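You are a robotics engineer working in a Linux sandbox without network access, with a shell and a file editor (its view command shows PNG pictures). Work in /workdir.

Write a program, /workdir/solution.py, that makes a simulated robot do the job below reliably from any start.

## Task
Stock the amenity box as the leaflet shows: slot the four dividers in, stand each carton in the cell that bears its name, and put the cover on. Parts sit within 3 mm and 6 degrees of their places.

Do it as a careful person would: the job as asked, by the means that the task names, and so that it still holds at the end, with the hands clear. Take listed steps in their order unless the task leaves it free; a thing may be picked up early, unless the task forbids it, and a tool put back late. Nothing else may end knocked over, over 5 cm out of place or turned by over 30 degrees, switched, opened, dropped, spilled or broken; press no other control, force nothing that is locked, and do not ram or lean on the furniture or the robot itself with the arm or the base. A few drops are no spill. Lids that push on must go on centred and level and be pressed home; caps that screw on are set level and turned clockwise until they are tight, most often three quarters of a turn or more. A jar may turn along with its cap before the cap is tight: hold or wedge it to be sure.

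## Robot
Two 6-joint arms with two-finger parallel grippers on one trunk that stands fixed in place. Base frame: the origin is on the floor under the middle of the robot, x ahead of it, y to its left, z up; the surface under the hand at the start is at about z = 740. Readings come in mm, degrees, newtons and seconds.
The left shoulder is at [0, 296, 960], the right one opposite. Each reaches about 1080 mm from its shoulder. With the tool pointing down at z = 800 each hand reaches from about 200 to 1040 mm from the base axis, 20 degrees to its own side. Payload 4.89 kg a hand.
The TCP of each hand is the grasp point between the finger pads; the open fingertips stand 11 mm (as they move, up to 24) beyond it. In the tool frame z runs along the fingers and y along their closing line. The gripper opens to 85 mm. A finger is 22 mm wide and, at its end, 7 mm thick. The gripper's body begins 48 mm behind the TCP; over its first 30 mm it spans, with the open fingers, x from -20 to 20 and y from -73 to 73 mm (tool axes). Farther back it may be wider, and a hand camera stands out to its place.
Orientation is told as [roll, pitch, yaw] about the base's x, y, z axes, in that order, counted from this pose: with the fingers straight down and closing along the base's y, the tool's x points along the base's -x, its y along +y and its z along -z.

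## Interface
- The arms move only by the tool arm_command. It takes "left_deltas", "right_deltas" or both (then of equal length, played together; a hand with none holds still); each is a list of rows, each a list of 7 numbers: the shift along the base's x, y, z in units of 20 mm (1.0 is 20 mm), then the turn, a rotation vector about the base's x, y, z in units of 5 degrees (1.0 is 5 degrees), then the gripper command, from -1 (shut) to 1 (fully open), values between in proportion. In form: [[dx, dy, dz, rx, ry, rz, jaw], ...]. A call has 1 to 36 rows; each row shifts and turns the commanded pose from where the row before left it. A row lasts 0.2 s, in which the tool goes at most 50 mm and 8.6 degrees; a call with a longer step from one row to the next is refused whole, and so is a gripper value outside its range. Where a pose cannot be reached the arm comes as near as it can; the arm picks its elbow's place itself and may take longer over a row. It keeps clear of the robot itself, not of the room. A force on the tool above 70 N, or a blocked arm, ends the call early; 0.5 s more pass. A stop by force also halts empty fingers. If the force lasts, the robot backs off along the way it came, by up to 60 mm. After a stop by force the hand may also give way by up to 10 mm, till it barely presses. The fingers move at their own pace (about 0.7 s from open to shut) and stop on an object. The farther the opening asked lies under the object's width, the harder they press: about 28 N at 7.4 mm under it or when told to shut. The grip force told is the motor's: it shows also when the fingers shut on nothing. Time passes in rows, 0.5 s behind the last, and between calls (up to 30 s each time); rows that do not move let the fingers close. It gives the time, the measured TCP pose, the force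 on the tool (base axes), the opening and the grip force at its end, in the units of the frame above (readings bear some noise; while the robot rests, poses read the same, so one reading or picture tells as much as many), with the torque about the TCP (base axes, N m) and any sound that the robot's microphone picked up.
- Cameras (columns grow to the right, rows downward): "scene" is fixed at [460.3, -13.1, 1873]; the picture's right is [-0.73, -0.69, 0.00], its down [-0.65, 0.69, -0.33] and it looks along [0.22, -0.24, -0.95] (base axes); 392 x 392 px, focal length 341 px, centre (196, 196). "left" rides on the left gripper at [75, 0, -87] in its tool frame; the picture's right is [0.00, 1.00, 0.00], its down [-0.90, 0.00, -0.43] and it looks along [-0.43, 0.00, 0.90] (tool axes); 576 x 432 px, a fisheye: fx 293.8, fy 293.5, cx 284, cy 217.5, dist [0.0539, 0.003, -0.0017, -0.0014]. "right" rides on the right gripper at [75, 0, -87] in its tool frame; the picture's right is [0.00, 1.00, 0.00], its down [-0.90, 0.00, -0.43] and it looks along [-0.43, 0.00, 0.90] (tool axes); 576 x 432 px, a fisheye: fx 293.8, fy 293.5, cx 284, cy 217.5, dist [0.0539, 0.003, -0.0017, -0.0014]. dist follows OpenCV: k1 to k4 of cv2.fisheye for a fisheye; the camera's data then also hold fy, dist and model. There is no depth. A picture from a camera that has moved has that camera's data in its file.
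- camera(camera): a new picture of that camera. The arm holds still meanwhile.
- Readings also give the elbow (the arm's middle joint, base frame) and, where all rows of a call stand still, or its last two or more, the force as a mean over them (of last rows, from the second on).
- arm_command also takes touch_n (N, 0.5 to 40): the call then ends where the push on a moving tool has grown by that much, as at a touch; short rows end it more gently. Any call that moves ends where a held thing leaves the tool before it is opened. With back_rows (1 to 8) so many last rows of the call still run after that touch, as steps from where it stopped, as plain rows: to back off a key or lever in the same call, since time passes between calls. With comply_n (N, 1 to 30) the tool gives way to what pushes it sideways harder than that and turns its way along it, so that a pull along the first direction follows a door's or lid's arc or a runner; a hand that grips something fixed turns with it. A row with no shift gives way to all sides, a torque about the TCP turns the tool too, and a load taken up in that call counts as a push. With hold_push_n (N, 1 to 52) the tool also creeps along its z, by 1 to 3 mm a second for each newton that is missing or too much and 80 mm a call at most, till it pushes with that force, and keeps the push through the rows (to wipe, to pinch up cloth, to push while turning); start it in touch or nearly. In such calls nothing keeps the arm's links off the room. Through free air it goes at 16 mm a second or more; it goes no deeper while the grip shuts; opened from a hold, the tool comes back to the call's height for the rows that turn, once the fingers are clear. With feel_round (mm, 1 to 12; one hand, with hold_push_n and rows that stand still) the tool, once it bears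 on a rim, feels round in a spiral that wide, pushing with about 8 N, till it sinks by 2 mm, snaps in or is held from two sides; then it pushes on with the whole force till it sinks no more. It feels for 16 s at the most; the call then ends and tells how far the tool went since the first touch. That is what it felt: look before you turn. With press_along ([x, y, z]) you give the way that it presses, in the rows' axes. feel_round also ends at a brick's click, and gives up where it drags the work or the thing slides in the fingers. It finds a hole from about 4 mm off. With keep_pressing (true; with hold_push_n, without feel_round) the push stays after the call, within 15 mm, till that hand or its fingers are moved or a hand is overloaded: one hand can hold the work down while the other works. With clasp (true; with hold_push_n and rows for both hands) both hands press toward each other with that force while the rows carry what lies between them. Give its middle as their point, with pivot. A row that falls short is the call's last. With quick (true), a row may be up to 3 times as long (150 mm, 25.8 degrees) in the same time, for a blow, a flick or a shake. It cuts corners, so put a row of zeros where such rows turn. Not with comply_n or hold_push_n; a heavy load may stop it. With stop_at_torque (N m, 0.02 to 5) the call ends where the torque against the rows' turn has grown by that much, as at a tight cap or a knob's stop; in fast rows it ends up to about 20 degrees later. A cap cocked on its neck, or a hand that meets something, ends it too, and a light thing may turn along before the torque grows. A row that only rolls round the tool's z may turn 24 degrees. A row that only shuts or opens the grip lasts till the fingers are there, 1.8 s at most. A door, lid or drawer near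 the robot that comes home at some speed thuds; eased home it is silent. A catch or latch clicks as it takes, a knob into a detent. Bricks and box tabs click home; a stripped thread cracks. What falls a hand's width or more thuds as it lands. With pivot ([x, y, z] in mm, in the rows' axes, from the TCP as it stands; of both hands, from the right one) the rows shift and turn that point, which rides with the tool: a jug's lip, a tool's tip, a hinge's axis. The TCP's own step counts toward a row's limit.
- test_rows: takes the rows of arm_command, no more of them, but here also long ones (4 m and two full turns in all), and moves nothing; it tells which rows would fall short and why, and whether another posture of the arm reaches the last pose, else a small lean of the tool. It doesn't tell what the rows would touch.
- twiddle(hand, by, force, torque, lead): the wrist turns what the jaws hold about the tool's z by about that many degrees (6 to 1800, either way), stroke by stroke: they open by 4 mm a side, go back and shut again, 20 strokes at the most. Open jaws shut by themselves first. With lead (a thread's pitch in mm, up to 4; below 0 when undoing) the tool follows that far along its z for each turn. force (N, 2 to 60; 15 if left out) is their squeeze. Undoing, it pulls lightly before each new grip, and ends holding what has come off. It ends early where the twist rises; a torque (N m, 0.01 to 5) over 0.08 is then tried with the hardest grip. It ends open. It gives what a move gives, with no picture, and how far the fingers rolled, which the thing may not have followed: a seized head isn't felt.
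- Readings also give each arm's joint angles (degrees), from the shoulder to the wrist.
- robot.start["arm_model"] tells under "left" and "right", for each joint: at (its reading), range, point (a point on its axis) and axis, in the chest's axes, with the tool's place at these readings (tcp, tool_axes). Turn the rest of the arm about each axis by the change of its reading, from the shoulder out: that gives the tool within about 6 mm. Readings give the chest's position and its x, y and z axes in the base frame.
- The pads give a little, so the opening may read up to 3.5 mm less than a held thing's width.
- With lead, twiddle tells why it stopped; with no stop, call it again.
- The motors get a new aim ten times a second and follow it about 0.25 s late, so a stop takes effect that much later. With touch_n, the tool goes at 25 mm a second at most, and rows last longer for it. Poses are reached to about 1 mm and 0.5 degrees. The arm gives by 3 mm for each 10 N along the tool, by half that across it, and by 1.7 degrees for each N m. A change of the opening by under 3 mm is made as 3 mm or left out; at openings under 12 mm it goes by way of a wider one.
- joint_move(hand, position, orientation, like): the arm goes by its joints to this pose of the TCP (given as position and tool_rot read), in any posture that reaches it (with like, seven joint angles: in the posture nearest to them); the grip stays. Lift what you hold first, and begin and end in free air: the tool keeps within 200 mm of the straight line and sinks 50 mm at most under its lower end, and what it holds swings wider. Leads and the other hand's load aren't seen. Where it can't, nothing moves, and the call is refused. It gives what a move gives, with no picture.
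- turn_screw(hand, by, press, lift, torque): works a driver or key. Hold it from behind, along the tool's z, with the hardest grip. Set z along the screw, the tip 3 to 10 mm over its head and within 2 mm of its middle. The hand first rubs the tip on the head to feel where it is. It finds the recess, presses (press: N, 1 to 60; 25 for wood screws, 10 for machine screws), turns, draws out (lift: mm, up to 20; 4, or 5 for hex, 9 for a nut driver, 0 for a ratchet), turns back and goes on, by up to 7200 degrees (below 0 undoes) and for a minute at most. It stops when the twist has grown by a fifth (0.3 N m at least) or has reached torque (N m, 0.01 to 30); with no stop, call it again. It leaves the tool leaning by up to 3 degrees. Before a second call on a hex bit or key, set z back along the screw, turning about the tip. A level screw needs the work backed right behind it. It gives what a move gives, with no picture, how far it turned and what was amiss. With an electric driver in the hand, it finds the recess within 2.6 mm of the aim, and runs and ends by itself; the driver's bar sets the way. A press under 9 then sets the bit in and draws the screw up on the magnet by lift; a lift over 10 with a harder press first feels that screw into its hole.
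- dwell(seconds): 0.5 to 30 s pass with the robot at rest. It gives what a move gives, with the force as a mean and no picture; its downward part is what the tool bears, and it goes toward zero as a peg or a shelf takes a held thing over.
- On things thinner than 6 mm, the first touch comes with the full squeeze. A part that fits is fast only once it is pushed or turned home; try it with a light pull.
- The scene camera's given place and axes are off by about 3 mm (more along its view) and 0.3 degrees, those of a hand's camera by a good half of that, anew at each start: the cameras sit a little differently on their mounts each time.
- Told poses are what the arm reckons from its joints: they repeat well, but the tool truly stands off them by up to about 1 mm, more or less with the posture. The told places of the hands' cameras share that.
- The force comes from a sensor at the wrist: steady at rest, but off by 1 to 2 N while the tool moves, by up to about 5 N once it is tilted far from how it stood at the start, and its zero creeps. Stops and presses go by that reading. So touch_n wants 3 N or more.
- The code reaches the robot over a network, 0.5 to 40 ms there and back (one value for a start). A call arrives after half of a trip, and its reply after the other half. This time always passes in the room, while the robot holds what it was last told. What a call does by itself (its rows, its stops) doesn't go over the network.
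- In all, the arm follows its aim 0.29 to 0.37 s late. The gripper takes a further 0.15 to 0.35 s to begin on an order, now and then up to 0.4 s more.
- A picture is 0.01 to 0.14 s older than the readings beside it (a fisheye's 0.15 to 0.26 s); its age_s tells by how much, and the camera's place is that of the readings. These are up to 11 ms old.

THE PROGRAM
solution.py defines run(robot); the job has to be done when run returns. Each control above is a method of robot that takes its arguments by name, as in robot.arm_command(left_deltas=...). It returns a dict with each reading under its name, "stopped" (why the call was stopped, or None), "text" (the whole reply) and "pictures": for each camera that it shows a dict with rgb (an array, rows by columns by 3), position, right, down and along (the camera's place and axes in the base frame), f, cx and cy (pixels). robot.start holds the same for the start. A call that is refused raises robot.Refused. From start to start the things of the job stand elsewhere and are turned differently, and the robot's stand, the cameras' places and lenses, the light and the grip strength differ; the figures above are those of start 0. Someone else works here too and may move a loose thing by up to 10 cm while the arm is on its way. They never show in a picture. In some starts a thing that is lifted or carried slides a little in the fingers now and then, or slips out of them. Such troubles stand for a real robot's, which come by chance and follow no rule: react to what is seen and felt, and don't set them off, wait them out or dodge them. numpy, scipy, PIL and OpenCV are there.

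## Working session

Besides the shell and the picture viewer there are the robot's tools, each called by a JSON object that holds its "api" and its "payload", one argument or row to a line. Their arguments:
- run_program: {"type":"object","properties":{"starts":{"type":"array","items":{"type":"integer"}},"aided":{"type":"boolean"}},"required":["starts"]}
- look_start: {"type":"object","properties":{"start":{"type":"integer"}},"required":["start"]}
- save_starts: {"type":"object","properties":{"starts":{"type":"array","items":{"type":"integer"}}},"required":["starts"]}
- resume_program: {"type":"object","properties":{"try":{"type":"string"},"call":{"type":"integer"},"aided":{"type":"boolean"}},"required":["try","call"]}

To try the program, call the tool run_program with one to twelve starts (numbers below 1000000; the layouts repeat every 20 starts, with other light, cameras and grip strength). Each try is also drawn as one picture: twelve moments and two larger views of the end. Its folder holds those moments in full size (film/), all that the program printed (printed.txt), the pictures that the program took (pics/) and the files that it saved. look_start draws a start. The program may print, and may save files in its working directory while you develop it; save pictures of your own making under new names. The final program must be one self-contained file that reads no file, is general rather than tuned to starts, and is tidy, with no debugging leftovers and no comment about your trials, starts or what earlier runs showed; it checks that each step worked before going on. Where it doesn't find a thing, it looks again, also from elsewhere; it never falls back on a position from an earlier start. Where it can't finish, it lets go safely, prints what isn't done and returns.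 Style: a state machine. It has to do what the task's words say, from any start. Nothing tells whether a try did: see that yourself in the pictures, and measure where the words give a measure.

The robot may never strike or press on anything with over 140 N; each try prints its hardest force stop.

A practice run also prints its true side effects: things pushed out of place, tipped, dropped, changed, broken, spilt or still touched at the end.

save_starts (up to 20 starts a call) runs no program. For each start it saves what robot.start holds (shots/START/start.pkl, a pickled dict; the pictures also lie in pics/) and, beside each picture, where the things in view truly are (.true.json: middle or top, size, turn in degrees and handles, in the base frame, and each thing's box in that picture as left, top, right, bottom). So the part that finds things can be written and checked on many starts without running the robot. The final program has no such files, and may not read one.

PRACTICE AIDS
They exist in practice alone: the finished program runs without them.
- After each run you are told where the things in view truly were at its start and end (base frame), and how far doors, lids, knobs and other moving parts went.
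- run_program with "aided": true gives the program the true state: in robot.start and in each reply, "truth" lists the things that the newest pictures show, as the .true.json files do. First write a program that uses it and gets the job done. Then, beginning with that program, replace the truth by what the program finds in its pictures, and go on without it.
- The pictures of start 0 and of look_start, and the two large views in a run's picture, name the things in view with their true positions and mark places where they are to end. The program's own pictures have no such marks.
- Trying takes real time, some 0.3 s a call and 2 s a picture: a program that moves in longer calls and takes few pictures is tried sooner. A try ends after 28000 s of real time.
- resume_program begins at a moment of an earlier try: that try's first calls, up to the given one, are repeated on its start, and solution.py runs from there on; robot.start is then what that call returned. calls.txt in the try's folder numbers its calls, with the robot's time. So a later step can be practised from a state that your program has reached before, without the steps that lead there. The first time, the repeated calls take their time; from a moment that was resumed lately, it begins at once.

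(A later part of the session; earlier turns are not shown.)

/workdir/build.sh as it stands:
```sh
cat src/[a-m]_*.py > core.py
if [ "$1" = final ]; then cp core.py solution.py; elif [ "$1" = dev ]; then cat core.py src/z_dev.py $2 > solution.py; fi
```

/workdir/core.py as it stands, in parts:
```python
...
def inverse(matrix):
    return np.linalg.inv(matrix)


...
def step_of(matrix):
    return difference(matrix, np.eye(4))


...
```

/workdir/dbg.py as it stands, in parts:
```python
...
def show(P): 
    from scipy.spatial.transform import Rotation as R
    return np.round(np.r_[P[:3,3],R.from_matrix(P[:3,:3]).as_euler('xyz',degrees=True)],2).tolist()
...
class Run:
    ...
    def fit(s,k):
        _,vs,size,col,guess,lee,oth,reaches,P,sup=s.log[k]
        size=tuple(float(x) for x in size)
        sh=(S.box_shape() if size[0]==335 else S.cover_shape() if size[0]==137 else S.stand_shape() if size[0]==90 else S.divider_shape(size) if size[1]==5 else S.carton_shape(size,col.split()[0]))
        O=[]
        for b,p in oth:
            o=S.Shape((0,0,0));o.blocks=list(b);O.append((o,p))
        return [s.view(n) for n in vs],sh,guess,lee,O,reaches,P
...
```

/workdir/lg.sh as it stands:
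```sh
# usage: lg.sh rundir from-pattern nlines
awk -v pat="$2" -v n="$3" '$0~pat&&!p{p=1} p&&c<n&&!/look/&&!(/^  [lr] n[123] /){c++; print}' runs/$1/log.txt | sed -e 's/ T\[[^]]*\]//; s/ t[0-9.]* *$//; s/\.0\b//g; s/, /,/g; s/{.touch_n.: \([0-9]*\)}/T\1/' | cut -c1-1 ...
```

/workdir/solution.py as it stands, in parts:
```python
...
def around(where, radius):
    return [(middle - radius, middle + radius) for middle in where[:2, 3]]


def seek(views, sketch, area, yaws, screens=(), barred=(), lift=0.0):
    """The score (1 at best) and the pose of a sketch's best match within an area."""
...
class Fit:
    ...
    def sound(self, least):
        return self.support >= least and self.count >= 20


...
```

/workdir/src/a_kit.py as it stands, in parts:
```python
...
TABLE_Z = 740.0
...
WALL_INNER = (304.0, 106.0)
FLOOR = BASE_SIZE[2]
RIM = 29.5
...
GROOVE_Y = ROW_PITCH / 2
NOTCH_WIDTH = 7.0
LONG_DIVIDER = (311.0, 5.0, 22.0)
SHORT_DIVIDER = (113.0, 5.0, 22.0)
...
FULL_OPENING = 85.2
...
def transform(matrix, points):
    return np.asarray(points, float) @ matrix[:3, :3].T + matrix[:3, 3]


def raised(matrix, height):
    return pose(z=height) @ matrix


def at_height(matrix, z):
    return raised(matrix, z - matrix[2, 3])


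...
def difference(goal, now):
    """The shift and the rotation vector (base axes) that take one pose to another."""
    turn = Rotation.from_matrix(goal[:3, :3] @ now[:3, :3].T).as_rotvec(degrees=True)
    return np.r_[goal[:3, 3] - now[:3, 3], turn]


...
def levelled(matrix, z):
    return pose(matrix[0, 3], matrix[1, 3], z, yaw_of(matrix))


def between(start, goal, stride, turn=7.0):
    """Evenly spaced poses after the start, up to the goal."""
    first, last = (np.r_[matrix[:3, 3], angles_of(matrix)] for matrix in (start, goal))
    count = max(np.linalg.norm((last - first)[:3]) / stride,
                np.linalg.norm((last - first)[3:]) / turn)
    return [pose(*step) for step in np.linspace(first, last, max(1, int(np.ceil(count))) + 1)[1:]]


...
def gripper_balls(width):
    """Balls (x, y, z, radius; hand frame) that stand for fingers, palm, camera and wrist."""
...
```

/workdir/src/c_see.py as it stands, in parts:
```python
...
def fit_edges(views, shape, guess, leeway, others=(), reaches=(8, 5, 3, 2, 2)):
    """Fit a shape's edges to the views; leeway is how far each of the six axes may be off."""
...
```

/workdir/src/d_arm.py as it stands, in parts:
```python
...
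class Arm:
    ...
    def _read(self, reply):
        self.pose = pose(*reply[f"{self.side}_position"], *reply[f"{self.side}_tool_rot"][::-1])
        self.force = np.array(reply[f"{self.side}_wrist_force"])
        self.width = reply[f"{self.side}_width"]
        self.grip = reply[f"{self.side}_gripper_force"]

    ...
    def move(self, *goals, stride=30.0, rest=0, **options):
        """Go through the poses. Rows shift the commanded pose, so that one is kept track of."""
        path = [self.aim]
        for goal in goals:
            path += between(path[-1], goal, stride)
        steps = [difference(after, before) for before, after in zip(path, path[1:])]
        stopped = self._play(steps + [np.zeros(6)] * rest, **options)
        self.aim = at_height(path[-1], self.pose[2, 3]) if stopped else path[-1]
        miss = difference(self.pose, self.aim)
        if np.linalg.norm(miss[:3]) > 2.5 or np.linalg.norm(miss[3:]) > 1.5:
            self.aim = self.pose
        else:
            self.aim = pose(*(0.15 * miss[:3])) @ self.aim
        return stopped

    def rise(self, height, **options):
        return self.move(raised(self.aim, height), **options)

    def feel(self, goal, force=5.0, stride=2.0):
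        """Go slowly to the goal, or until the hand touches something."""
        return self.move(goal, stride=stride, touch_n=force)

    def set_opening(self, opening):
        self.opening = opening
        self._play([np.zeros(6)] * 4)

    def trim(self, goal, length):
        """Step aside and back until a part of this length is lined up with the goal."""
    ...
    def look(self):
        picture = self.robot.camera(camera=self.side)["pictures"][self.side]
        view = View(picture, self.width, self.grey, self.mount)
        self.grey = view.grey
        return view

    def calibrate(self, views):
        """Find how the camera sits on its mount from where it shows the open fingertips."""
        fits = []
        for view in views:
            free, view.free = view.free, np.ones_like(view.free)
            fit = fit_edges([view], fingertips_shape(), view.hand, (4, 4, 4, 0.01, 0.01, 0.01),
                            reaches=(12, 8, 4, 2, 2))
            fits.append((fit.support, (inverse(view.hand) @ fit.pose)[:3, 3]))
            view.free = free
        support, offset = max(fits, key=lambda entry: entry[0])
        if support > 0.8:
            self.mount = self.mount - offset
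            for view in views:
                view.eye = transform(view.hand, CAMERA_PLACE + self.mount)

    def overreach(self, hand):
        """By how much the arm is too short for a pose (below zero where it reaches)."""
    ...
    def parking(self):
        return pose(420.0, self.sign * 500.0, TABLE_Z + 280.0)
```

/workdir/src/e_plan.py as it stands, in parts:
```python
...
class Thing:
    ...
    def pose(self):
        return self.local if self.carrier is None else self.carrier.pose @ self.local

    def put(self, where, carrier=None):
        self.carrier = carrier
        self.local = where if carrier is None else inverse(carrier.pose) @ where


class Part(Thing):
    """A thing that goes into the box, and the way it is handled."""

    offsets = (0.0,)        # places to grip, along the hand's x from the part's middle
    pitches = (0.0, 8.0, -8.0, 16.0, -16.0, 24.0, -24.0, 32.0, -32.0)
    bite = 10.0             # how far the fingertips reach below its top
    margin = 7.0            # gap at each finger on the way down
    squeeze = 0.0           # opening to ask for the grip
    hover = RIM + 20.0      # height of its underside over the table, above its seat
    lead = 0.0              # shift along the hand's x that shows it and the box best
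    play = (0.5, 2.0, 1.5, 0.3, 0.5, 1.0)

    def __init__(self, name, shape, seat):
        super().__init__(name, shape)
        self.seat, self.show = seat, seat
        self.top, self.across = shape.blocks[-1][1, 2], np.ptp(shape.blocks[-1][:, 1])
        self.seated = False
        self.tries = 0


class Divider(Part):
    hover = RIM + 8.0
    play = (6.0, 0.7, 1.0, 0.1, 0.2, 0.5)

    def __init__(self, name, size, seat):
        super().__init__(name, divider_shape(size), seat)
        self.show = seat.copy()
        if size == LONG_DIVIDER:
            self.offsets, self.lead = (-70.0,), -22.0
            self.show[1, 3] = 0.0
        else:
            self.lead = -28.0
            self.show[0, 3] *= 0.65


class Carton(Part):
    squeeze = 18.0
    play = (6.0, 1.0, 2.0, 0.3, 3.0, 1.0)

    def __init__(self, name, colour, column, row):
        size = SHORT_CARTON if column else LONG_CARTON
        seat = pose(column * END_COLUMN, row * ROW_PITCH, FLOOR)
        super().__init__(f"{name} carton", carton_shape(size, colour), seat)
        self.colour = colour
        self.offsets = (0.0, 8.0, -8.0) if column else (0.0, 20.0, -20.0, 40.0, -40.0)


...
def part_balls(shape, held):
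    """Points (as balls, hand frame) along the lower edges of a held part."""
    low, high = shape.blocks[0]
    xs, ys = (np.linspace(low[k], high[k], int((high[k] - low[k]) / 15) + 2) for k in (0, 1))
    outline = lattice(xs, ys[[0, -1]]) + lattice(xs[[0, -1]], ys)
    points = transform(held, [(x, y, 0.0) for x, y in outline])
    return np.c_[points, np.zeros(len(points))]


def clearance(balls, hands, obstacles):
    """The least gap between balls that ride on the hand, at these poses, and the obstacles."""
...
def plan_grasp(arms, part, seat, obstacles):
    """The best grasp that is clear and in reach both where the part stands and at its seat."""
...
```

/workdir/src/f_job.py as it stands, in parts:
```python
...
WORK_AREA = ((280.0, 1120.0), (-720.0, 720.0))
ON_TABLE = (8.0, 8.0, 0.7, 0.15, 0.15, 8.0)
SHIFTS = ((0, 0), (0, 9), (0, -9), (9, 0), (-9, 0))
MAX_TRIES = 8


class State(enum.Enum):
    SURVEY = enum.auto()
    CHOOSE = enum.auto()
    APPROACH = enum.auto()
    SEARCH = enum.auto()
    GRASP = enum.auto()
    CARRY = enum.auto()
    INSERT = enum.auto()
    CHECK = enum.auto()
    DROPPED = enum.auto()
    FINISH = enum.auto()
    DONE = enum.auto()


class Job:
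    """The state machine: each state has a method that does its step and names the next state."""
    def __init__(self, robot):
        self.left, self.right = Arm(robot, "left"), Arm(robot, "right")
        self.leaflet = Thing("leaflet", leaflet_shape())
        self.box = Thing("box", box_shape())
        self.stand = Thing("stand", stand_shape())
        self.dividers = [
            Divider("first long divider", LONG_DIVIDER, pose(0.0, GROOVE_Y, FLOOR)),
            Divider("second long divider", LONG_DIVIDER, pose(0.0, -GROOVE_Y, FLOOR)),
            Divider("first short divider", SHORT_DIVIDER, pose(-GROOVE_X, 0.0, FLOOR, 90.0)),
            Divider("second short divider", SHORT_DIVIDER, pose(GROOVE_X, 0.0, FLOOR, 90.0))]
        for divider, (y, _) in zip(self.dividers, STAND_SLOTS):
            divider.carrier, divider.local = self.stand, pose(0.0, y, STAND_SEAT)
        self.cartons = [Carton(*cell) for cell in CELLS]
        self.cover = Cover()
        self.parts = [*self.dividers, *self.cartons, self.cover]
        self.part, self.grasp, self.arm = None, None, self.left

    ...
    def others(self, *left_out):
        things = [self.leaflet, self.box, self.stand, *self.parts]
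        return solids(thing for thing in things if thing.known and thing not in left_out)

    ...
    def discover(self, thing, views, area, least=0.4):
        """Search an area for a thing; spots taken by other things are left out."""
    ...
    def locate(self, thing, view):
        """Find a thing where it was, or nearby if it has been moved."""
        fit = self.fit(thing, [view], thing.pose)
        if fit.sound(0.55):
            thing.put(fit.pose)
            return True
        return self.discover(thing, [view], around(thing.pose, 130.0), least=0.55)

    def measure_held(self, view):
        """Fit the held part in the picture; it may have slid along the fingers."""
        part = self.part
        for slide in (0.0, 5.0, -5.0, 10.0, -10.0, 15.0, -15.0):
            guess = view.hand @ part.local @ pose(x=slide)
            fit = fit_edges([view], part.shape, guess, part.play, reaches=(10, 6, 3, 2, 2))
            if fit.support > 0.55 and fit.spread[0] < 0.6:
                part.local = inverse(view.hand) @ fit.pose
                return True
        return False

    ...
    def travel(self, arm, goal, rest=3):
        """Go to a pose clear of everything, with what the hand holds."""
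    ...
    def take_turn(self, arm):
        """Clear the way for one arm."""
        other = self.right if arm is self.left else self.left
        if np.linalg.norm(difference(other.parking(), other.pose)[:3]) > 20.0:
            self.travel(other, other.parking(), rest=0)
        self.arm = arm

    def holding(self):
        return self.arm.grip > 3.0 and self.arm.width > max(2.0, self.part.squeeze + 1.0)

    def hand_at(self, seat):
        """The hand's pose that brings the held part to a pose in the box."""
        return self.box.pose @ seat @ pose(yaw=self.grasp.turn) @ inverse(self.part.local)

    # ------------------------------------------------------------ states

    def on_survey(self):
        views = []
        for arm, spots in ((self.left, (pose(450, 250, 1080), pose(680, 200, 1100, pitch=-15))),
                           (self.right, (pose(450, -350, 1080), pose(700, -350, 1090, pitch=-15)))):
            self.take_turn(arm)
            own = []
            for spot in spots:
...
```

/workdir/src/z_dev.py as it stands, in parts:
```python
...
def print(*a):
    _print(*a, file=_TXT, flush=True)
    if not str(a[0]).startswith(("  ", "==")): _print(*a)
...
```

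```bash
cd /workdir && sed -n 73,84p runs/012_start2/log.txt | cut -c1-200; cat runs/012_start2/printed.txt | head; sed -n 1,30p runs/012_start2/calls.txt | cut -c1-160; grep -h -A3 "T6\|touch_n': 6" runs/012_start[3-8]/log.txt | grep -E "w4\.[0-9]" | head -12 | cut -c1-150
```

```text
== on_approach first long divider -> GRASP
  l n1  -> 656.1 233.6 798.2 13.7 -0.1 0.1 F[-0.4, 0.3, 0.0] T[-0.03, -0.06, 0.0] w19.2 g0.0 t43.9 
  l n9 {'touch_n': 6.0} -> 655.9 233.6 780.7 13.7 -0.1 0.1 F[-0.2, -0.1, 0.1] T[0.02, -0.03, 0.0] w19.2 g0.0 t46.2 
  l n4  -> 655.9 233.7 780.7 13.7 -0.1 0.1 F[-0.1, 0.2, 0.1] T[-0.02, -0.01, 0.0] w4.9 g37.2 t48.2 
  l n4  -> 656.0 233.7 800.1 13.7 -0.1 0.1 F[-0.1, 0.0, -0.8] T[0.0, 0.0, -0.02] w4.9 g37.4 t49.6 
== on_grasp first long divider -> CARRY
  l n21  -> 780.5 0.5 813.1 -90.4 -0.2 0.2 F[-0.4, 0.4, -0.2] T[-0.03, -0.06, 0.0] w5.1 g37.4 t54.4 
  truth [([780.0, -91.0, 755.0], -91.0, 0), ([714.0, 292.0, 756.0], 14.0, 0), ([780.0, -69.0, 780.0], -90.0, 6)]
  look 6
  fit#54 v[6] 311 wood lit sup 0.92 n84 at 780.8 -71.1 777.9 -90.2 -0.2 0.1 d [0.2, -0.0, -0.1, 0.0, 0.0, 0.3] sx 0.18
  fit#55 v[6] 335 wood sup 0.78 n270 at 780.1 -91.3 740.1 -90.6 0.0 -0.0 d [-1.5, -0.4, 0.1, -0.0, 0.0, 0.0] sx 0.08
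== on_carry first long divider -> INSERT
Not done: first long divider, second long divider, first short divider, second short divider, shoe sponge carton, cotton buds carton, shower cap carton, comb carton, dental kit carton, dental kit carton, hand cream carton, ear plugs carton, sewing kit carton, cover
1 1.5 s arm_command
2 4.1 s arm_command
3 4.1 s camera
4 6.9 s arm_command
5 6.9 s camera
6 10.4 s arm_command
7 12.7 s arm_command
8 12.8 s camera
9 15.8 s arm_command
10 15.8 s camera
11 37.5 s arm_command
12 41.5 s arm_command
13 41.5 s camera
14 43.0 s arm_command
15 43.0 s camera
16 43.9 s arm_command
17 46.2 s arm_command
18 48.2 s arm_command
19 49.6 s arm_command
20 54.4 s arm_command
21 54.4 s camera
22 55.4 s arm_command
23 56.3 s arm_command
24 57.3 s arm_command
25 58.3 s arm_command
26 59.3 s arm_command
27 60.3 s arm_command
28 61.3 s arm_command
29 63.6 s arm_command
30 64.6 s arm_command
  l n4  -> 428.9 262.5 781.6 -1.6 -0.0 -0.3 F[0.1, 0.1, 0.2] T[-0.01, 0.01, 0.01] w4.9 g30.1 t38.5 
  l n4  -> 429.2 262.7 801.7 -1.6 -0.0 -0.3 F[0.1, 0.0, -0.4] T[0.01, 0.02, 0.0] w4.9 g29.3 t39.9 
  l n4  -> 430.1 303.8 780.0 -1.6 -0.1 -0.0 F[0.2, -0.5, 0.5] T[0.07, 0.02, 0.04] w4.9 g29.2 t72.7 
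  l n4  -> 430.6 304.0 800.3 -1.6 0.0 0.0 F[0.5, -0.3, -0.1] T[0.02, 0.09, 0.01] w4.9 g29.6 t74.1 
  l n4  -> 496.0 175.5 781.3 -1.4 0.0 0.0 F[0.8, 0.1, 0.2] T[-0.03, 0.1, 0.03] w4.9 g29.4 t105.1 
  l n4  -> 496.2 175.9 801.2 -1.4 0.0 0.0 F[0.2, 0.1, -0.4] T[-0.02, 0.06, 0.0] w4.9 g29.4 t106.5 
  l n4  -> 497.5 217.5 781.0 -1.6 -0.1 -0.1 F[0.4, 0.1, 0.2] T[-0.03, 0.08, -0.01] w4.9 g29.1 t132.9 
  l n4  -> 497.5 217.8 800.5 -1.6 0.0 -0.1 F[0.5, 0.4, -0.2] T[-0.06, 0.08, -0.01] w4.9 g29.8 t134.3 
  l n4  -> 626.6 286.5 780.6 22.7 -0.1 0.1 F[0.6, 0.0, 0.6] T[0.04, 0.07, 0.03] w4.8 g36.0 t43.2 
  l n4  -> 626.4 286.3 800.7 22.7 -0.1 0.1 F[0.5, 0.0, -0.7] T[0.01, 0.11, -0.01] w4.8 g35.9 t44.6 
  l n4  -> 610.0 325.4 781.6 22.8 0.2 0.0 F[0.6, 0.2, -0.1] T[0.01, 0.08, 0.01] w4.8 g36.3 t72.4 
  l n4  -> 609.8 325.5 800.9 22.8 0.2 0.0 F[1.1, 0.0, -0.6] T[0.01, 0.18, -0.01] w4.8 g36.4 t73.8 
```

```bash
cd /workdir && sh build.sh && cat > t7.py <<'E'
from dbg import *
for r in ['011_start0']+['012_start%d'%i for i in range(1,9)]:
    R=Run(r); out=[]
    for k,e in enumerate(R.log):
        if e[0]=='fit' and e[2][1]==5 and e[7][0]==10:
            V,sh,g,lee,O,re,P=R.fit(k)
            loc=S.inverse(V[0].hand)@g
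            # pivot about the grip point: refit with a free z only
            f=S.fit_edges(V,sh,g,(6,.7,8,.1,.2,.5),O,re)
            f2=S.fit_edges(V,sh,g,(6,.7,8,.1,6,.5),O,re)
            d=S.step_of(S.inverse(g)@f.pose); d2=S.step_of(S.inverse(g)@f2.pose)
            out.append('%d:z%.1f(%.1f)|p%.1f(%.1f)'%(sh.size[0],d[2],f.spread[2],d2[4],f2.spread[4]))
    print(r,' '.join(out[:6]))
E
python t7.py
```

```text
011_start0 311:z0.2(2.1)|p-1.3(2.0) 311:z-0.4(2.2)|p-2.1(2.0) 311:z-0.5(2.1)|p-1.9(2.0) 113:z-1.8(0.5)|p1.9(1.3) 113:z3.3(0.5)|p-0.4(1.0) 113:z3.7(0.5)|p-1.0(1.1)
012_start1 311:z-2.1(2.0)|p-1.6(1.9) 311:z-1.8(2.0)|p-1.4(1.9) 113:z-3.2(0.5)|p-0.3(1.5) 113:z-3.9(0.5)|p-0.3(1.5) 113:z-1.3(0.5)|p0.0(1.5) 113:z0.1(0.5)|p-0.4(1.5)
012_start2 311:z0.1(2.3)|p2.5(1.7) 311:z1.0(2.1)|p1.6(1.8) 311:z0.3(2.1)|p1.8(1.7) 311:z0.4(2.2)|p1.6(1.8) 311:z0.2(2.2)|p1.2(1.8) 311:z-0.0(2.1)|p1.1(1.8)
012_start3 311:z-0.6(2.2)|p-0.3(1.9) 311:z-1.6(2.1)|p-1.4(1.9) 113:z-0.9(0.5)|p0.7(1.4) 113:z-0.8(0.5)|p0.4(1.4) 113:z0.1(0.5)|p0.1(1.4) 113:z0.0(0.5)|p0.0(1.4)
012_start4 311:z0.1(2.0)|p-1.5(1.9) 311:z0.6(2.1)|p-1.6(2.0) 311:z0.2(2.0)|p-2.7(1.9) 311:z1.2(2.0)|p-1.2(1.9) 311:z1.2(2.0)|p-1.2(1.9) 311:z1.0(1.9)|p-0.8(1.9)
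012_start5 311:z0.5(2.0)|p-1.6(1.9) 311:z1.2(2.0)|p-0.6(1.9) 311:z1.4(1.9)|p0.4(1.8) 311:z2.3(1.9)|p1.4(1.7) 311:z1.2(2.0)|p1.5(1.8) 311:z1.1(1.9)|p1.6(1.7)
012_start6 311:z0.6(2.2)|p-0.9(1.9) 311:z2.5(1.9)|p-1.1(1.8) 311:z3.5(1.9)|p-0.2(1.8) 311:z3.1(1.9)|p0.1(1.8) 311:z3.8(1.8)|p1.6(1.7) 311:z3.2(1.8)|p1.2(1.7)
012_start7 311:z-1.2(2.1)|p-1.6(1.9) 311:z-1.0(2.1)|p-1.3(1.9) 311:z-0.2(2.1)|p-1.0(2.0) 311:z0.8(2.2)|p-0.6(2.0) 311:z-0.3(2.0)|p-0.6(1.9) 311:z1.0(2.0)|p0.0(1.9)
012_start8 311:z-0.8(2.0)|p-1.4(1.9) 311:z-0.7(2.1)|p-1.5(2.0) 113:z-1.3(0.5)|p0.1(1.5) 113:z-0.9(0.5)|p0.4(1.5)
```

```bash
cd /workdir && python - <<'E'
import re
def sub(f,a,b,cnt=1):
    s=open(f).read(); assert a in s,(f,a); open(f,'w').write(s.replace(a,b,cnt))
sub('src/a_kit.py','NOTCH_WIDTH = 7.0\n','')
sub('src/d_arm.py','''        self.width = reply''','''        self.torque = np.array(reply[f"{self.side}_ft_torque"])
        self.width = reply''')
sub('src/d_arm.py','between(path[-1], goal, stride)','between(path[-1], goal, stride, turn=0.24 * stride)')
sub('src/e_plan.py','''    hover = RIM + 8.0
    play = (6.0, 0.7, 1.0, 0.1, 0.2, 0.5)
''','''    hover = RIM + 30.0
    play = (6.0, 0.7, 1.0, 0.1, 0.2, 0.5)
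''')
sub('src/e_plan.py','''            self.offsets, self.lead = (-70.0,), -22.0
            self.show[1, 3] = 0.0
        else:
            self.lead = -28.0
            self.show[0, 3] *= 0.65
''','''            self.offsets, self.lead, self.tilt = (-70.0,), -22.0, 3.5
            self.show[1, 3] = 0.0
            self.walls = [pose(0.0, side * WALL_MIDDLE[1], RIM) for side in (-1, 1)]
        else:
            self.lead, self.tilt = -28.0, 6.0
            self.show[0, 3] *= 0.65
            self.walls = [pose(side * WALL_MIDDLE[0], 0.0, RIM, 90.0) for side in (-1, 1)]
''')
sub('src/a_kit.py','FLOOR = BASE','WALL_MIDDLE = (156.5, 57.5)\nFLOOR = BASE')
sub('src/e_plan.py','''    points = transform(held, [(x, y, 0.0) for x, y in outline])
''','''    points = transform(held, [(x, y, 0.0) for x, y in outline])
    points[:, 2] -= 0.1 * np.abs(points[:, 0])
''')
sub('src/e_plan.py','"""Points (as balls, hand frame) along the lower edges of a held part."""','"""Points (as balls, hand frame) along the lower edges of a held part, which may sag."""')
s=open('src/f_job.py').read()
s=s.replace('''MAX_TRIES = 8
''','''MAX_TRIES = 8
OUTLOOKS = (
    {"left": (pose(450, 250, 1080), pose(680, 200, 1100, pitch=-15)),
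     "right": (pose(450, -350, 1080), pose(700, -350, 1090, pitch=-15))},
    {"left": (pose(560, 420, 1040), pose(560, 40, 1060)),
     "right": (pose(560, -140, 1060), pose(420, -560, 1020), pose(720, -540, 1030, pitch=-15))})
''')
s=s.replace('''    CHECK = enum.auto()
''','''    SLOT = enum.auto()
    REGRIP = enum.auto()
    RELEASE = enum.auto()
    CHECK = enum.auto()
    SET_DOWN = enum.auto()
''')
s=s.replace("self.part, self.grasp, self.arm = None, None, self.left","self.arm, self.part, self.grasp = self.left, None, None\n        self.taken_at, self.wanted = None, None")
s=s.replace('''        if fit.sound(0.55):
            thing.put(fit.pose)''','''        if fit.sound(0.55) or (fit.sound(0.45) and fit.count > 60):
            thing.put(fit.pose)''')
s=s.replace("if fit.support > 0.55 and fit.spread[0] < 0.6:","if fit.support > 0.55 and fit.spread[0] < 1.0:")
i=s.index("    # ------------------------------------------------------------ states")
s=s[:i]+'''    def overview(self, outlooks):
        """Pictures of the whole table, from both hands."""
        views = []
        for arm in (self.left, self.right):
            self.take_turn(arm)
            arm.opening = FULL_OPENING
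            own = []
            for spot in outlooks[arm.side]:
                self.travel(arm, spot)
                own.append(arm.look())
            arm.calibrate(own)
            views += own
        return views

    def look_down_on(self, where):
        """A picture of a spot from well above it, or from as near to there as is clear."""
        arm = self.arm
        arm.opening = FULL_OPENING
        spot = pose(where[0, 3] - 10.0, where[1, 3], TABLE_Z + 220.0)
        for _ in range(20):
            gap = clearance(gripper_balls(FULL_OPENING), [spot], self.others())
            if arm.overreach(spot) < 0.0 and gap > 20.0:
                break
            spot = pose(x=-15.0) @ spot
        self.travel(arm, spot)
        return arm.look()

    # ------------------------------------------------------------ states

    def on_survey(self):
        """Find the leaflet, the box, the stand with its dividers, the cover and the cartons."""
        views = []
        for outlooks in OUTLOOKS:
            views += self.overview(outlooks)
            score, where = seek(views, self.leaflet.shape.sketch, ((600, 1100), (-400, 400)),
                                np.arange(-40.0, 41.0, 4.0))
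            if score > 0.4:
                self.leaflet.put(where)
            things = (self.box, self.stand, self.cover, *self.cartons)
            if all([thing.known or self.discover(thing, views, WORK_AREA) for thing in things]):
                break
        return State.CHOOSE

    def on_choose(self):
        self.part = next((part for part in self.parts if not part.seated), None)
        if self.part is None or self.part.tries >= MAX_TRIES:
            return State.FINISH
        self.part.tries += 1
        self.wanted = next((thing for thing in (self.box, self.part.carrier or self.part)
                            if not thing.known), None)
        return State.APPROACH if self.wanted is None else State.SEARCH

    def on_search(self):
        """Look for a missing thing from above its last place, then all over the table."""
        thing = self.wanted
        if thing.known:
            view = self.look_down_on(thing.pose)
            if self.discover(thing, [view], around(thing.pose, 140.0), least=0.55):
                return State.CHOOSE
        views = []
        for outlooks in OUTLOOKS:
            views += self.overview(outlooks)
            if self.discover(thing, views, WORK_AREA):
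                return State.CHOOSE
        return State.FINISH

    def on_approach(self):
        """Come down over the part in two stages, looking at each, as it may have been moved."""
        part = self.part
        for height in (45.0, part.bite + 8.0):
            arms = [self.left, self.right] if part.pose[1, 3] > 60.0 else [self.right, self.left]
            self.grasp = plan_grasp(arms, part, self.box.pose @ part.seat, self.others(part))
            if self.grasp is None:
                return State.FINISH
            self.take_turn(self.grasp.arm)
            self.arm.opening = part.across + 2 * part.margin
            before = part.pose
            self.travel(self.arm, raised(before @ self.grasp.hand, height))
            self.wanted = part.carrier or part
            if not self.locate(self.wanted, self.arm.look()):
                return State.SEARCH
            if np.linalg.norm(difference(part.pose, before)[:3]) > 12.0:
                return State.CHOOSE
        return State.GRASP

    def on_grasp(self):
        arm, part = self.arm, self.part
        goal = part.pose @ self.grasp.hand
        arm.move(at_height(goal, arm.aim[2, 3]))
        if arm.feel(goal, force=6.0):
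            arm.rise(30.0)
            return State.CHOOSE
        arm.set_opening(part.squeeze)
        if not self.holding():
            arm.set_opening(part.across + 2 * part.margin)
            arm.rise(30.0)
            return State.CHOOSE
        self.taken_at = (arm.aim, part.carrier, part.local)
        lift = TABLE_Z + part.hover - part.pose[2, 3]
        part.put(part.pose, arm)
        arm.rise(lift, stride=8.0)
        return State.CARRY

    def on_carry(self):
        """Bring the part over its seat, and measure it and the box in one picture."""
        arm, part = self.arm, self.part
        spot = self.hand_at(at_height(part.show, part.hover))
        if self.holding():
            self.travel(arm, pose(*(part.lead * levelled(spot, 0.0)[:3, 0])) @ spot)
        if not self.holding():
            return State.DROPPED
        view = arm.look()
        self.wanted = None
        if not self.measure_held(view):
            return State.SET_DOWN
        if not self.locate(self.box, view):
            self.wanted = self.box
            return State.SET_DOWN
        return State.SLOT if part in self.dividers else State.INSERT

    def on_slot(self):
        """Lead a divider in: one end first, pushed home in its groove, then the other end."""
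        arm, part = self.arm, self.part
        goal, seat = self.hand_at(part.seat), self.box.pose @ part.seat
        length = part.shape.size[0]
        end = seat @ pose(yaw=0.0 if seat[:3, 0] @ goal[:3, 0] > 0 else 180.0) @ pose(x=-length / 2)

        def tipped(depth, tilt, shift, swing=0.0):
            return end @ pose(shift, 0.0, RIM - FLOOR - depth, swing, -tilt) @ inverse(end) @ goal

        above = tipped(FLOOR - part.hover + RIM - FLOOR + 6.0, part.tilt, 1.5)
        arm.move(above)
        arm.trim(above, length)
        blocked = arm.feel(at_height(arm.aim, tipped(6.0, part.tilt, 1.5)[2, 3]), force=4.0)
        if not blocked:
            free = arm.torque
            arm.move(tipped(6.0, part.tilt, -0.7), stride=2.0)
            for number, aside in enumerate((0.0, 2.5, -2.5, 5.0, -5.0)):
                arm.move(tipped(6.0, 0.0, -1.5 - 0.4 * number, np.degrees(aside / length)),
                         stride=2.0, rest=2)
                blocked = np.linalg.norm(arm.torque - free) > 0.3
                if not blocked:
                    break
        if not blocked:
            arm.feel(at_height(arm.aim, goal[2, 3] - 6.0), force=5.0, stride=1.5)
        if not self.holding():
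            return State.DROPPED
        if arm.pose[2, 3] < goal[2, 3] + 2.5:
            return State.RELEASE
        arm.move(at_height(arm.aim, above[2, 3] + 10.0), stride=6.0)
        return State.REGRIP

    def on_regrip(self):
        """Stand a divider on a wall of the box and grip it anew, so that it lies level in the hand."""
        arm, part = self.arm, self.part
        part.tries += 1
        if part.tries >= MAX_TRIES:
            return State.SET_DOWN
        goal = min((self.hand_at(wall) for wall in part.walls), key=arm.overreach)
        arm.move(raised(goal, 35.0))
        arm.move(goal, stride=3.0)
        arm.set_opening(part.across + 5.0)
        arm.set_opening(part.squeeze)
        arm.rise(part.hover - RIM, stride=8.0)
        return State.CARRY

    def on_insert(self):
        """Lower a carton into its cell, or the cover onto the box, until it stands."""
        arm, part = self.arm, self.part
        goal = self.hand_at(part.seat)
        above = raised(goal, part.hover - FLOOR - 4.0)
        arm.move(above)
        if part is self.cover:
            arm.trim(above, part.shape.size[:2].max())
        arm.feel(at_height(arm.aim, goal[2, 3] - 6.0), force=5.0, stride=1.5)
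        if not self.holding():
            return State.DROPPED
        if arm.pose[2, 3] < goal[2, 3] + part.drop:
            return State.RELEASE
        arm.move(at_height(arm.aim, above[2, 3] + 4.0), stride=6.0)
        part.tries += 1
        return State.CARRY if part.tries % 2 and part.tries < MAX_TRIES else State.SET_DOWN

    def on_release(self):
        arm, part = self.arm, self.part
        arm.set_opening(part.across + 7.0)
        part.put(self.box.pose @ part.seat, self.box)
        arm.rise(40.0, stride=6.0, rest=3)
        return State.CHECK

    def on_check(self):
        part = self.part
        view = self.arm.look()
        if part in self.dividers:
            self.locate(self.box, view)
        fit_edges([view], part.shape, part.pose, ON_TABLE, self.others(part))
        part.seated = True
        return State.CHOOSE

    def on_set_down(self):
        """Put the held part back where it was taken, and let go."""
        arm, part = self.arm, self.part
        hand, carrier, local = self.taken_at
        self.travel(arm, raised(hand, part.hover), rest=0)
        arm.feel(raised(hand, -4.0), force=5.0)
        if not self.holding():
            return State.DROPPED
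        arm.set_opening(part.across + 2 * part.margin)
        part.carrier, part.local = carrier, local
        arm.rise(40.0, stride=8.0)
        return State.SEARCH if self.wanted is self.box else State.CHOOSE

    def on_dropped(self):
        self.part.put(None)
        self.look_down_on(self.arm.pose)
        self.part.seated = True
        return State.CHOOSE

    def on_finish(self):
        for arm in (self.arm, self.right if self.arm is self.left else self.left):
            self.travel(arm, arm.parking(), rest=0)
        missing = [part.name for part in self.parts if not part.seated]
        print("Not done: " + ", ".join(missing) if missing else "The box is stocked and covered.")
        return State.DONE


def run(robot):
    Job(robot).run()
'''
s=s.replace("above = tipped(FLOOR - part.hover + RIM - FLOOR + 6.0, part.tilt, 1.5)","above = tipped(RIM + 6.0 - part.hover, part.tilt, 1.5)")
open('src/f_job.py','w').write(s)
sub('src/e_plan.py','''    lead = 0.0  ''','''    drop = 2.5              # it is let go once it is this near to its seat
    lead = 0.0  ''')
sub('src/e_plan.py','''    squeeze = 18.0
''','''    squeeze = 18.0
    drop = 6.0
''')
sub('src/d_arm.py','''    def calibrate(self, views):
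        """Find how the camera sits on its mount from where it shows the open fingertips."""
        fits = []
''','''    def calibrate(self, views):
        """Find how the camera sits on its mount from where it shows the open fingertips."""
        fits = []
''')
E
cat > sm.sh <<'E'
# usage: sm.sh runprefix : compact per-start summary of unusual events
for d in runs/$1*; do echo "$(basename $d) t$(tail -1 $d/calls.txt | cut -d' ' -f2): $(grep '^==' $d/log.txt | grep -v -E 'choose .* -> APPROACH|approach .* -> GRASP|grasp .* -> CARRY|carry .* -> (SLOT|INSERT)|-> RELEASE|-> CHECK|check .* -> CHOOSE|survey|on_finish|choose  -> FINISH' | sed -e 's/== on_//; s/ carton//; s/ divider//; s/ -> />/' | tr '\n' ';') $(grep -v -E '^(==|  )' $d/log.txt | cut -c1-60)"; done
E
cat > /tmp/only_div.py <<'E'
_i1 = Job.__init__
def _i2(self, robot):
    _i1(self, robot)
    self.parts_all = self.parts
def _choose(self, f=Job.on_choose):
    if all(d.seated for d in self.dividers): return State.DONE
    return f(self)
Job.on_choose = _choose
E
cp /tmp/only_div.py only_div.py; sh build.sh dev only_div.py && python -c "import ast;ast.parse(open('solution.py').read())"
```

```text
(no output)
```

{"api": "run_program", "payload": {
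  "starts": [2,4,5,6],
  "aided": true
}}

```text
start 2: the program ran to its end; ended at 304 s after 174 calls; force stops 0; side effects: none; picture: runs/013_start2/film.png
truly, at the start (base frame, mm): amenity box middle [780.0, -91.0, 755.0], turned -91.0 degrees; long divider middle [714.0, 292.0, 756.0], turned 14.0 degrees; short divider middle [734.0, 210.0, 756.0], turned 14.0 degrees; long divider middle [724.0, 251.0, 756.0], turned 14.0 degrees; short divider middle [744.0, 169.0, 756.0], turned 14.0 degrees; shower cap carton middle [997.0, -355.0, 757.0], turned -77.0 degrees; cotton buds carton middle [534.0, -423.0, 757.0], turned -30.0 degrees; shoe sponge carton middle [644.0, -520.0, 757.0], turned -75.0 degrees; dental kit carton middle [722.0, -368.0, 757.0], turned -81.0 degrees; dental kit carton middle [890.0, -431.0, 757.0], turned -99.0 degrees; comb carton middle [816.0, -385.0, 757.0], turned -90.0 degrees; sewing kit carton middle [605.0, -445.0, 757.0], turned 95.0 degrees; ear plugs carton middle [556.0, -316.0, 757.0], turned 176.0 degrees; hand cream carton middle [726.0, -539.0, 757.0], turned -173.0 degrees; bamboo cover middle [614.0, -99.0, 771.0], turned -91.0 degrees; divider stand middle [729.0, 231.0, 746.0], turned -76.0 degrees
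truly, at the end (base frame, mm): amenity box middle [780.0, -90.0, 755.0], turned -91.0 degrees; long divider middle [762.0, -90.0, 758.0], turned -91.0 degrees; short divider middle [734.0, 210.0, 756.0], turned 14.0 degrees; long divider middle [721.0, 250.0, 756.0], turned 14.0 degrees; short divider middle [746.0, 170.0, 756.0], turned 14.0 degrees; shower cap carton middle [997.0, -355.0, 757.0], turned -77.0 degrees; cotton buds carton middle [534.0, -423.0, 757.0], turned -30.0 degrees; shoe sponge carton middle [644.0, -520.0, 757.0], turned -75.0 degrees; dental kit carton middle [722.0, -368.0, 757.0], turned -81.0 degrees; dental kit carton middle [890.0, -431.0, 757.0], turned -99.0 degrees; comb carton middle [816.0, -385.0, 757.0], turned -90.0 degrees; sewing kit carton middle [605.0, -445.0, 757.0], turned 95.0 degrees; ear plugs carton middle [556.0, -316.0, 757.0], turned 176.0 degrees; hand cream carton middle [726.0, -539.0, 757.0], turned -173.0 degrees; bamboo cover middle [614.0, -99.0, 771.0], turned -91.0 degrees
Not done: first short divider, second short divider, shoe sponge carton, cotton buds carton, shower cap carton, comb carton, dental kit carton, dental kit carton, hand cream carton, ear plugs carton, sewing kit carton, cover

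start 4: the program ran to its end; ended at 184 s after 103 calls; force stops 0; side effects: none; picture: runs/013_start4/film.png
truly, at the start (base frame, mm): amenity box middle [794.0, -4.0, 755.0], turned -91.0 degrees; long divider middle [675.0, 353.0, 756.0], turned 23.0 degrees; short divider middle [707.0, 275.0, 756.0], turned 23.0 degrees; long divider middle [691.0, 314.0, 756.0], turned 23.0 degrees; short divider middle [723.0, 237.0, 756.0], turned 23.0 degrees; shower cap carton middle [608.0, -255.0, 757.0], turned 82.0 degrees; cotton buds carton middle [966.0, -247.0, 757.0], turned -87.0 degrees; shoe sponge carton middle [674.0, -254.0, 757.0], turned -90.0 degrees; dental kit carton middle [949.0, -394.0, 757.0], turned -59.0 degrees; dental kit carton middle [851.0, -409.0, 757.0], turned 100.0 degrees; comb carton middle [910.0, -83.0, 757.0], turned 92.0 degrees; sewing kit carton middle [642.0, -360.0, 757.0], turned 144.0 degrees; ear plugs carton middle [753.0, -410.0, 757.0], turned 113.0 degrees; hand cream carton middle [668.0, -547.0, 757.0], turned -141.0 degrees; bamboo cover middle [602.0, 1.0, 771.0], turned -94.0 degrees; divider stand middle [699.0, 295.0, 746.0], turned -67.0 degrees
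truly, at the end (base frame, mm): amenity box middle [794.0, -7.0, 755.0], turned -91.0 degrees; long divider middle [776.0, -7.0, 758.0], turned 89.0 degrees; short divider middle [792.0, -94.0, 758.0], turned -1.0 degrees; long divider middle [813.0, -8.0, 758.0], turned 89.0 degrees; short divider middle [796.0, 79.0, 758.0], turned -1.0 degrees; shower cap carton middle [608.0, -255.0, 757.0], turned 82.0 degrees; cotton buds carton middle [966.0, -247.0, 757.0], turned -87.0 degrees; shoe sponge carton middle [674.0, -254.0, 757.0], turned -90.0 degrees; dental kit carton middle [949.0, -394.0, 757.0], turned -59.0 degrees; dental kit carton middle [851.0, -409.0, 757.0], turned 100.0 degrees; comb carton middle [910.0, -83.0, 757.0], turned 92.0 degrees; sewing kit carton middle [642.0, -360.0, 757.0], turned 144.0 degrees; ear plugs carton middle [753.0, -410.0, 757.0], turned 113.0 degrees; hand cream carton middle [668.0, -547.0, 757.0], turned -141.0 degrees; bamboo cover middle [602.0, 1.0, 771.0], turned -94.0 degrees; leaflet middle [1078.0, 80.0, 873.0], turned -82.0 degrees

start 5: the program ran to its end; ended at 217 s after 117 calls; force stops 0; side effects: none; picture: runs/013_start5/film.png
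truly, at the start (base frame, mm): amenity box middle [739.0, 92.0, 755.0], turned -93.0 degrees; long divider middle [778.0, 515.0, 756.0], turned 3.0 degrees; short divider middle [782.0, 431.0, 756.0], turned 3.0 degrees; long divider middle [780.0, 473.0, 756.0], turned 3.0 degrees; short divider middle [784.0, 389.0, 756.0], turned 3.0 degrees; shower cap carton middle [869.0, 12.0, 757.0], turned -164.0 degrees; cotton buds carton middle [577.0, -324.0, 757.0], turned -78.0 degrees; shoe sponge carton middle [560.0, -435.0, 757.0], turned 60.0 degrees; dental kit carton middle [738.0, -405.0, 757.0], turned 53.0 degrees; dental kit carton middle [881.0, -224.0, 757.0], turned 82.0 degrees; comb carton middle [742.0, -244.0, 757.0], turned -170.0 degrees; sewing kit carton middle [504.0, -309.0, 757.0], turned -148.0 degrees; ear plugs carton middle [594.0, -203.0, 757.0], turned -43.0 degrees; hand cream carton middle [484.0, -116.0, 757.0], turned -72.0 degrees; bamboo cover middle [535.0, 171.0, 771.0], turned -90.0 degrees; divider stand middle [781.0, 452.0, 746.0], turned -87.0 degrees
truly, at the end (base frame, mm): amenity box middle [739.0, 88.0, 755.0], turned -92.0 degrees; long divider middle [721.0, 89.0, 758.0], turned 88.0 degrees; short divider middle [736.0, 1.0, 758.0], turned -2.0 degrees; long divider middle [758.0, 87.0, 758.0], turned 88.0 degrees; short divider middle [742.0, 175.0, 758.0], turned -3.0 degrees; shower cap carton middle [869.0, 12.0, 757.0], turned -164.0 degrees; cotton buds carton middle [577.0, -324.0, 757.0], turned -78.0 degrees; shoe sponge carton middle [560.0, -435.0, 757.0], turned 60.0 degrees; dental kit carton middle [738.0, -405.0, 757.0], turned 53.0 degrees; dental kit carton middle [881.0, -224.0, 757.0],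 turned 82.0 degrees; comb carton middle [742.0, -244.0, 757.0], turned -170.0 degrees; sewing kit carton middle [504.0, -309.0, 757.0], turned -148.0 degrees; ear plugs carton middle [594.0, -203.0, 757.0], turned -43.0 degrees; hand cream carton middle [484.0, -116.0, 757.0], turned -72.0 degrees; bamboo cover middle [535.0, 171.0, 771.0], turned -90.0 degrees; leaflet middle [1034.0, 153.0, 873.0], turned -87.0 degrees

start 6: the program ran to its end; ended at 487 s after 266 calls; force stops 0; side effects: none; picture: runs/013_start6/film.png
truly, at the start (base frame, mm): amenity box middle [759.0, 74.0, 755.0], turned 102.0 degrees; long divider middle [753.0, 466.0, 756.0], turned -9.0 degrees; short divider middle [740.0, 383.0, 756.0], turned -9.0 degrees; long divider middle [747.0, 424.0, 756.0], turned -9.0 degrees; short divider middle [733.0, 342.0, 756.0], turned -9.0 degrees; shower cap carton middle [662.0, -397.0, 757.0], turned 125.0 degrees; cotton buds carton middle [522.0, -452.0, 757.0], turned -111.0 degrees; shoe sponge carton middle [512.0, -304.0, 757.0], turned 21.0 degrees; dental kit carton middle [968.0, -210.0, 757.0], turned -104.0 degrees; dental kit carton middle [748.0, -190.0, 757.0], turned 47.0 degrees; comb carton middle [754.0, -387.0, 757.0], turned -69.0 degrees; sewing kit carton middle [595.0, -138.0, 757.0], turned -164.0 degrees; ear plugs carton middle [600.0, -325.0, 757.0], turned -78.0 degrees; hand cream carton middle [604.0, -204.0, 757.0], turned 39.0 degrees; bamboo cover middle [543.0, 89.0, 771.0], turned -89.0 degrees; divider stand middle [743.0, 404.0, 746.0], turned -99.0 degrees
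truly, at the end (base frame, mm): amenity box middle [760.0, 79.0, 755.0], turned 102.0 degrees; long divider middle [778.0, 84.0, 758.0], turned -78.0 degrees; short divider middle [720.0, 273.0, 742.0], turned 11.0 degrees; long divider middle [742.0, 76.0, 758.0], turned -78.0 degrees; short divider middle [777.0, -5.0, 759.0], turned 12.0 degrees; shower cap carton middle [662.0, -397.0, 757.0], turned 125.0 degrees; cotton buds carton middle [522.0, -452.0, 757.0], turned -111.0 degrees; shoe sponge carton middle [512.0, -304.0, 757.0], turned 21.0 degrees; dental kit carton middle [968.0, -210.0, 757.0], turned -104.0 degrees; dental kit carton middle [748.0, -190.0, 757.0], turned 47.0 degrees; comb carton middle [754.0, -387.0, 757.0], turned -69.0 degrees; sewing kit carton middle [595.0, -138.0, 757.0], turned -164.0 degrees; ear plugs carton middle [600.0, -325.0, 757.0], turned -78.0 degrees; hand cream carton middle [604.0, -204.0, 757.0], turned 39.0 degrees; bamboo cover middle [543.0, 89.0, 771.0], turned -89.0 degrees; divider stand middle [743.0, 404.0, 746.0], turned -99.0 degrees
```

```bash
cd /workdir; sh sm.sh 013; sh lg.sh 013_start2 "on_grasp second" 44
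```

```text
013_start2 t303.8: carry first long>DROPPED;dropped first long>CHOOSE;slot first short>REGRIP;regrip first short>CARRY;slot first short>REGRIP;regrip first short>CARRY;slot first short>REGRIP;regrip first short>CARRY;slot first short>REGRIP;regrip first short>CARRY;slot first short>REGRIP;regrip first short>CARRY;slot first short>REGRIP;regrip first short>CARRY;slot first short>REGRIP;regrip first short>SET_DOWN;set_down first short>CHOOSE;choose first short>FINISH; Not done: first short divider, second short divider, shoe sp
013_start4 t184.0:  
013_start5 t216.6: slot second long>REGRIP;regrip second long>CARRY; 
013_start6 t487.2: slot first long>REGRIP;regrip first long>CARRY;slot first short>REGRIP;regrip first short>CARRY;slot first short>REGRIP;regrip first short>CARRY;slot first short>REGRIP;regrip first short>CARRY;slot first short>REGRIP;regrip first short>CARRY;carry first short>SET_DOWN;set_down first short>SEARCH;search first short>CHOOSE;slot first short>REGRIP;regrip first short>CARRY;slot second short>REGRIP;regrip second short>CARRY;slot second short>REGRIP;regrip second short>CARRY;slot second short>REGRIP;regrip second short>CARRY;slot second short>REGRIP;regrip second short>CARRY;carry second short>DROPPED;dropped second short>CHOOSE; 
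== on_grasp second long divider -> CARRY
  l n20  -> 781.8 -1.3 835.9 -90.8 0.3 -0.2 F[0.3,0.4,-0.1] w4.9 g37
  truth [([780,-91,755],-91,0),([781,-71,811],-91,0),([721,250,756],14,0)]
  fit#62 v[9] 311 wood lit sup 0.85 n77 at 781 -72 800.1 -90.9 -0.1 0.1 d [-0,-0.3,-0.1,0,-0,-0.3] sx 0.21
  fit#63 v[9] 335 wood sup 0.77 n309 at 780 -91.7 740.3 -90.7 -0 -0 d [-1.1,-0.1,0.3,-0,-0,-0] sx 0.09
== on_carry second long divider -> SLOT
  l n15 T4 -> 762.5 -20.3 804.7 -90.5 -3 -0.5 F[-0.2,0.4,-0.1] w4.9 g36.7
  l n10  -> 762.7 -19.8 800.2 -90.7 0.2 -0.5 F[0.1,-0.7,-0.2] w4.9 g37.1
  l n15 T5 -> 762.6 -19.5 784 -90.7 0.3 -0.5 F[-0.1,0.2,0.2] w4.9 g36.4 t86.1 STOP
== on_slot second long divider -> RELEASE
  l n4  -> 762.6 -19.5 784 -90.7 0.3 -0.5 F[-0.4,0.3,-0.2] w11.9 g0.1
  l n10  -> 762.4 -19.8 823.4 -90.7 0.3 -0.5 F[-0.4,0.2,-0.7] w11.9 g0.1
== on_release second long divider -> CHECK
  truth [([780,-90,755],-91,0),([761,-89,758],-91,0),([721,250,756],14,0)]
  fit#66 v[10] 335 wood sup 0.78 n366 at 780.1 -90.8 739.7 -90.8 -0.1 0 d [-0.9,0,-0.3,0,-0.1,-0.1] sx 0.07
  fit#67 v[10] 311 wood lit sup 0.96 n190 at 761.9 -91 747.6 -90.7 0 -0 d [0.5,0.3,0.1,-0,0,0.1] sx 0.21
== on_check second long divider -> CHOOSE
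== on_choose first short divider -> APPROACH
  l n18  -> 744.3 169.1 825.4 13.8 0 -0.3 F[0.3,0.5,-0.6] w18.9 g0.1
  truth [([780,-90,755],-91,0),([734,210,756],14,0),([744,169,756],14,0)]
  fit#70 v[11] 90 wood sup 0.83 n167 at 729.9 230.3 739.2 13.6 0 -0 d [0.1,0.1,-0.8,-0,0,-0.1] sx 0.12
  l n4  -> 744.7 168.8 798.4 13.8 0 -0.3 F[-0.2,0.3,-0.2] w18.9 g0
  truth [([780,-90,755],-91,0),([734,210,756],14,0),([744,169,756],14,0)]
  fit#73 v[12] 90 wood sup 0.83 n146 at 729.9 230.3 739.3 13.6 0 -0 d [0,-0.1,-0.7,-0,0,0] sx 0.11
== on_approach first short divider -> GRASP
  l n9 T6 -> 744.5 168.7 780.6 13.8 0 -0.3 F[-0.6,0.8,0.1] w18.9 g0
  l n4  -> 744.4 169.5 780.3 13.7 0 -0.3 F[-0.2,0.5,-0.1] w4.9 g36.9
  l n7  -> 744.6 169.5 834.7 13.8 0 -0.3 F[-0.3,0.8,-1.3] w4.9 g37
== on_grasp first short divider -> CARRY
  l n10  -> 752.2 -32.4 833.6 -0.6 -0.2 -0.6 F[-0.4,0.6,-0.3] w4.9 g36.9
  truth [([780,-90,755],-91,0),([734,210,756],14,0),([752,-33,809],-1,1)]
  fit#76 v[13] 113 wood lit sup 0.96 n44 at 749.6 -33.2 799.3 -0.7 -0.3 -0.4 d [-3.4,0.4,0.8,-0,-0,0] sx 0.23
  fit#77 v[13] 335 wood sup 0.65 n590 at 780.5 -90.8 739.9 -90.6 0 0.2 d [0,0.4,-0.1,0.2,0,0.1] sx 0.14
== on_carry first short divider -> SLOT
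  l n15 T4 -> 782.2 -3.8 806.2 -0.6 -5.7 -0.3 F[-0.4,0.7,0.2] w4.9 g37.6 t112.7 STOP
  l n7  -> 782.2 -3.9 843.4 -0.6 -5.7 -0.4 F[-0.3,0.2,-0.6] w4.9 g36.6
== on_slot first short divider -> REGRIP
  l n12  -> 785.4 65.3 804.7 -0.6 0.1 -0.2 F[0,0.5,1.1] w4.9 g36.5
  l n4  -> 785.4 65.4 803.8 -0.6 0.1 -0.2 F[-0.3,0.3,0.1] w10 g0.1
  l n4  -> 785.4 65.4 803.9 -0.6 0.1 -0.2 F[-0.5,0.4,0.3] w4.9 g36.8
  l n4  -> 785.2 65.8 834.1 -0.6 0.1 -0.2 F[0.4,0.1,-0.7] w4.9 g37.1
== on_regrip first short divider -> CARRY
  l n7  -> 755.9 -33.9 834.4 -0.6 0.1 -0.3 F[-0.5,0.7,-0.3] w4.9 g36.9
  truth [([780,-90,755],-91,0),([734,210,756],14,0),([755,-34,811],-1,0)]
```

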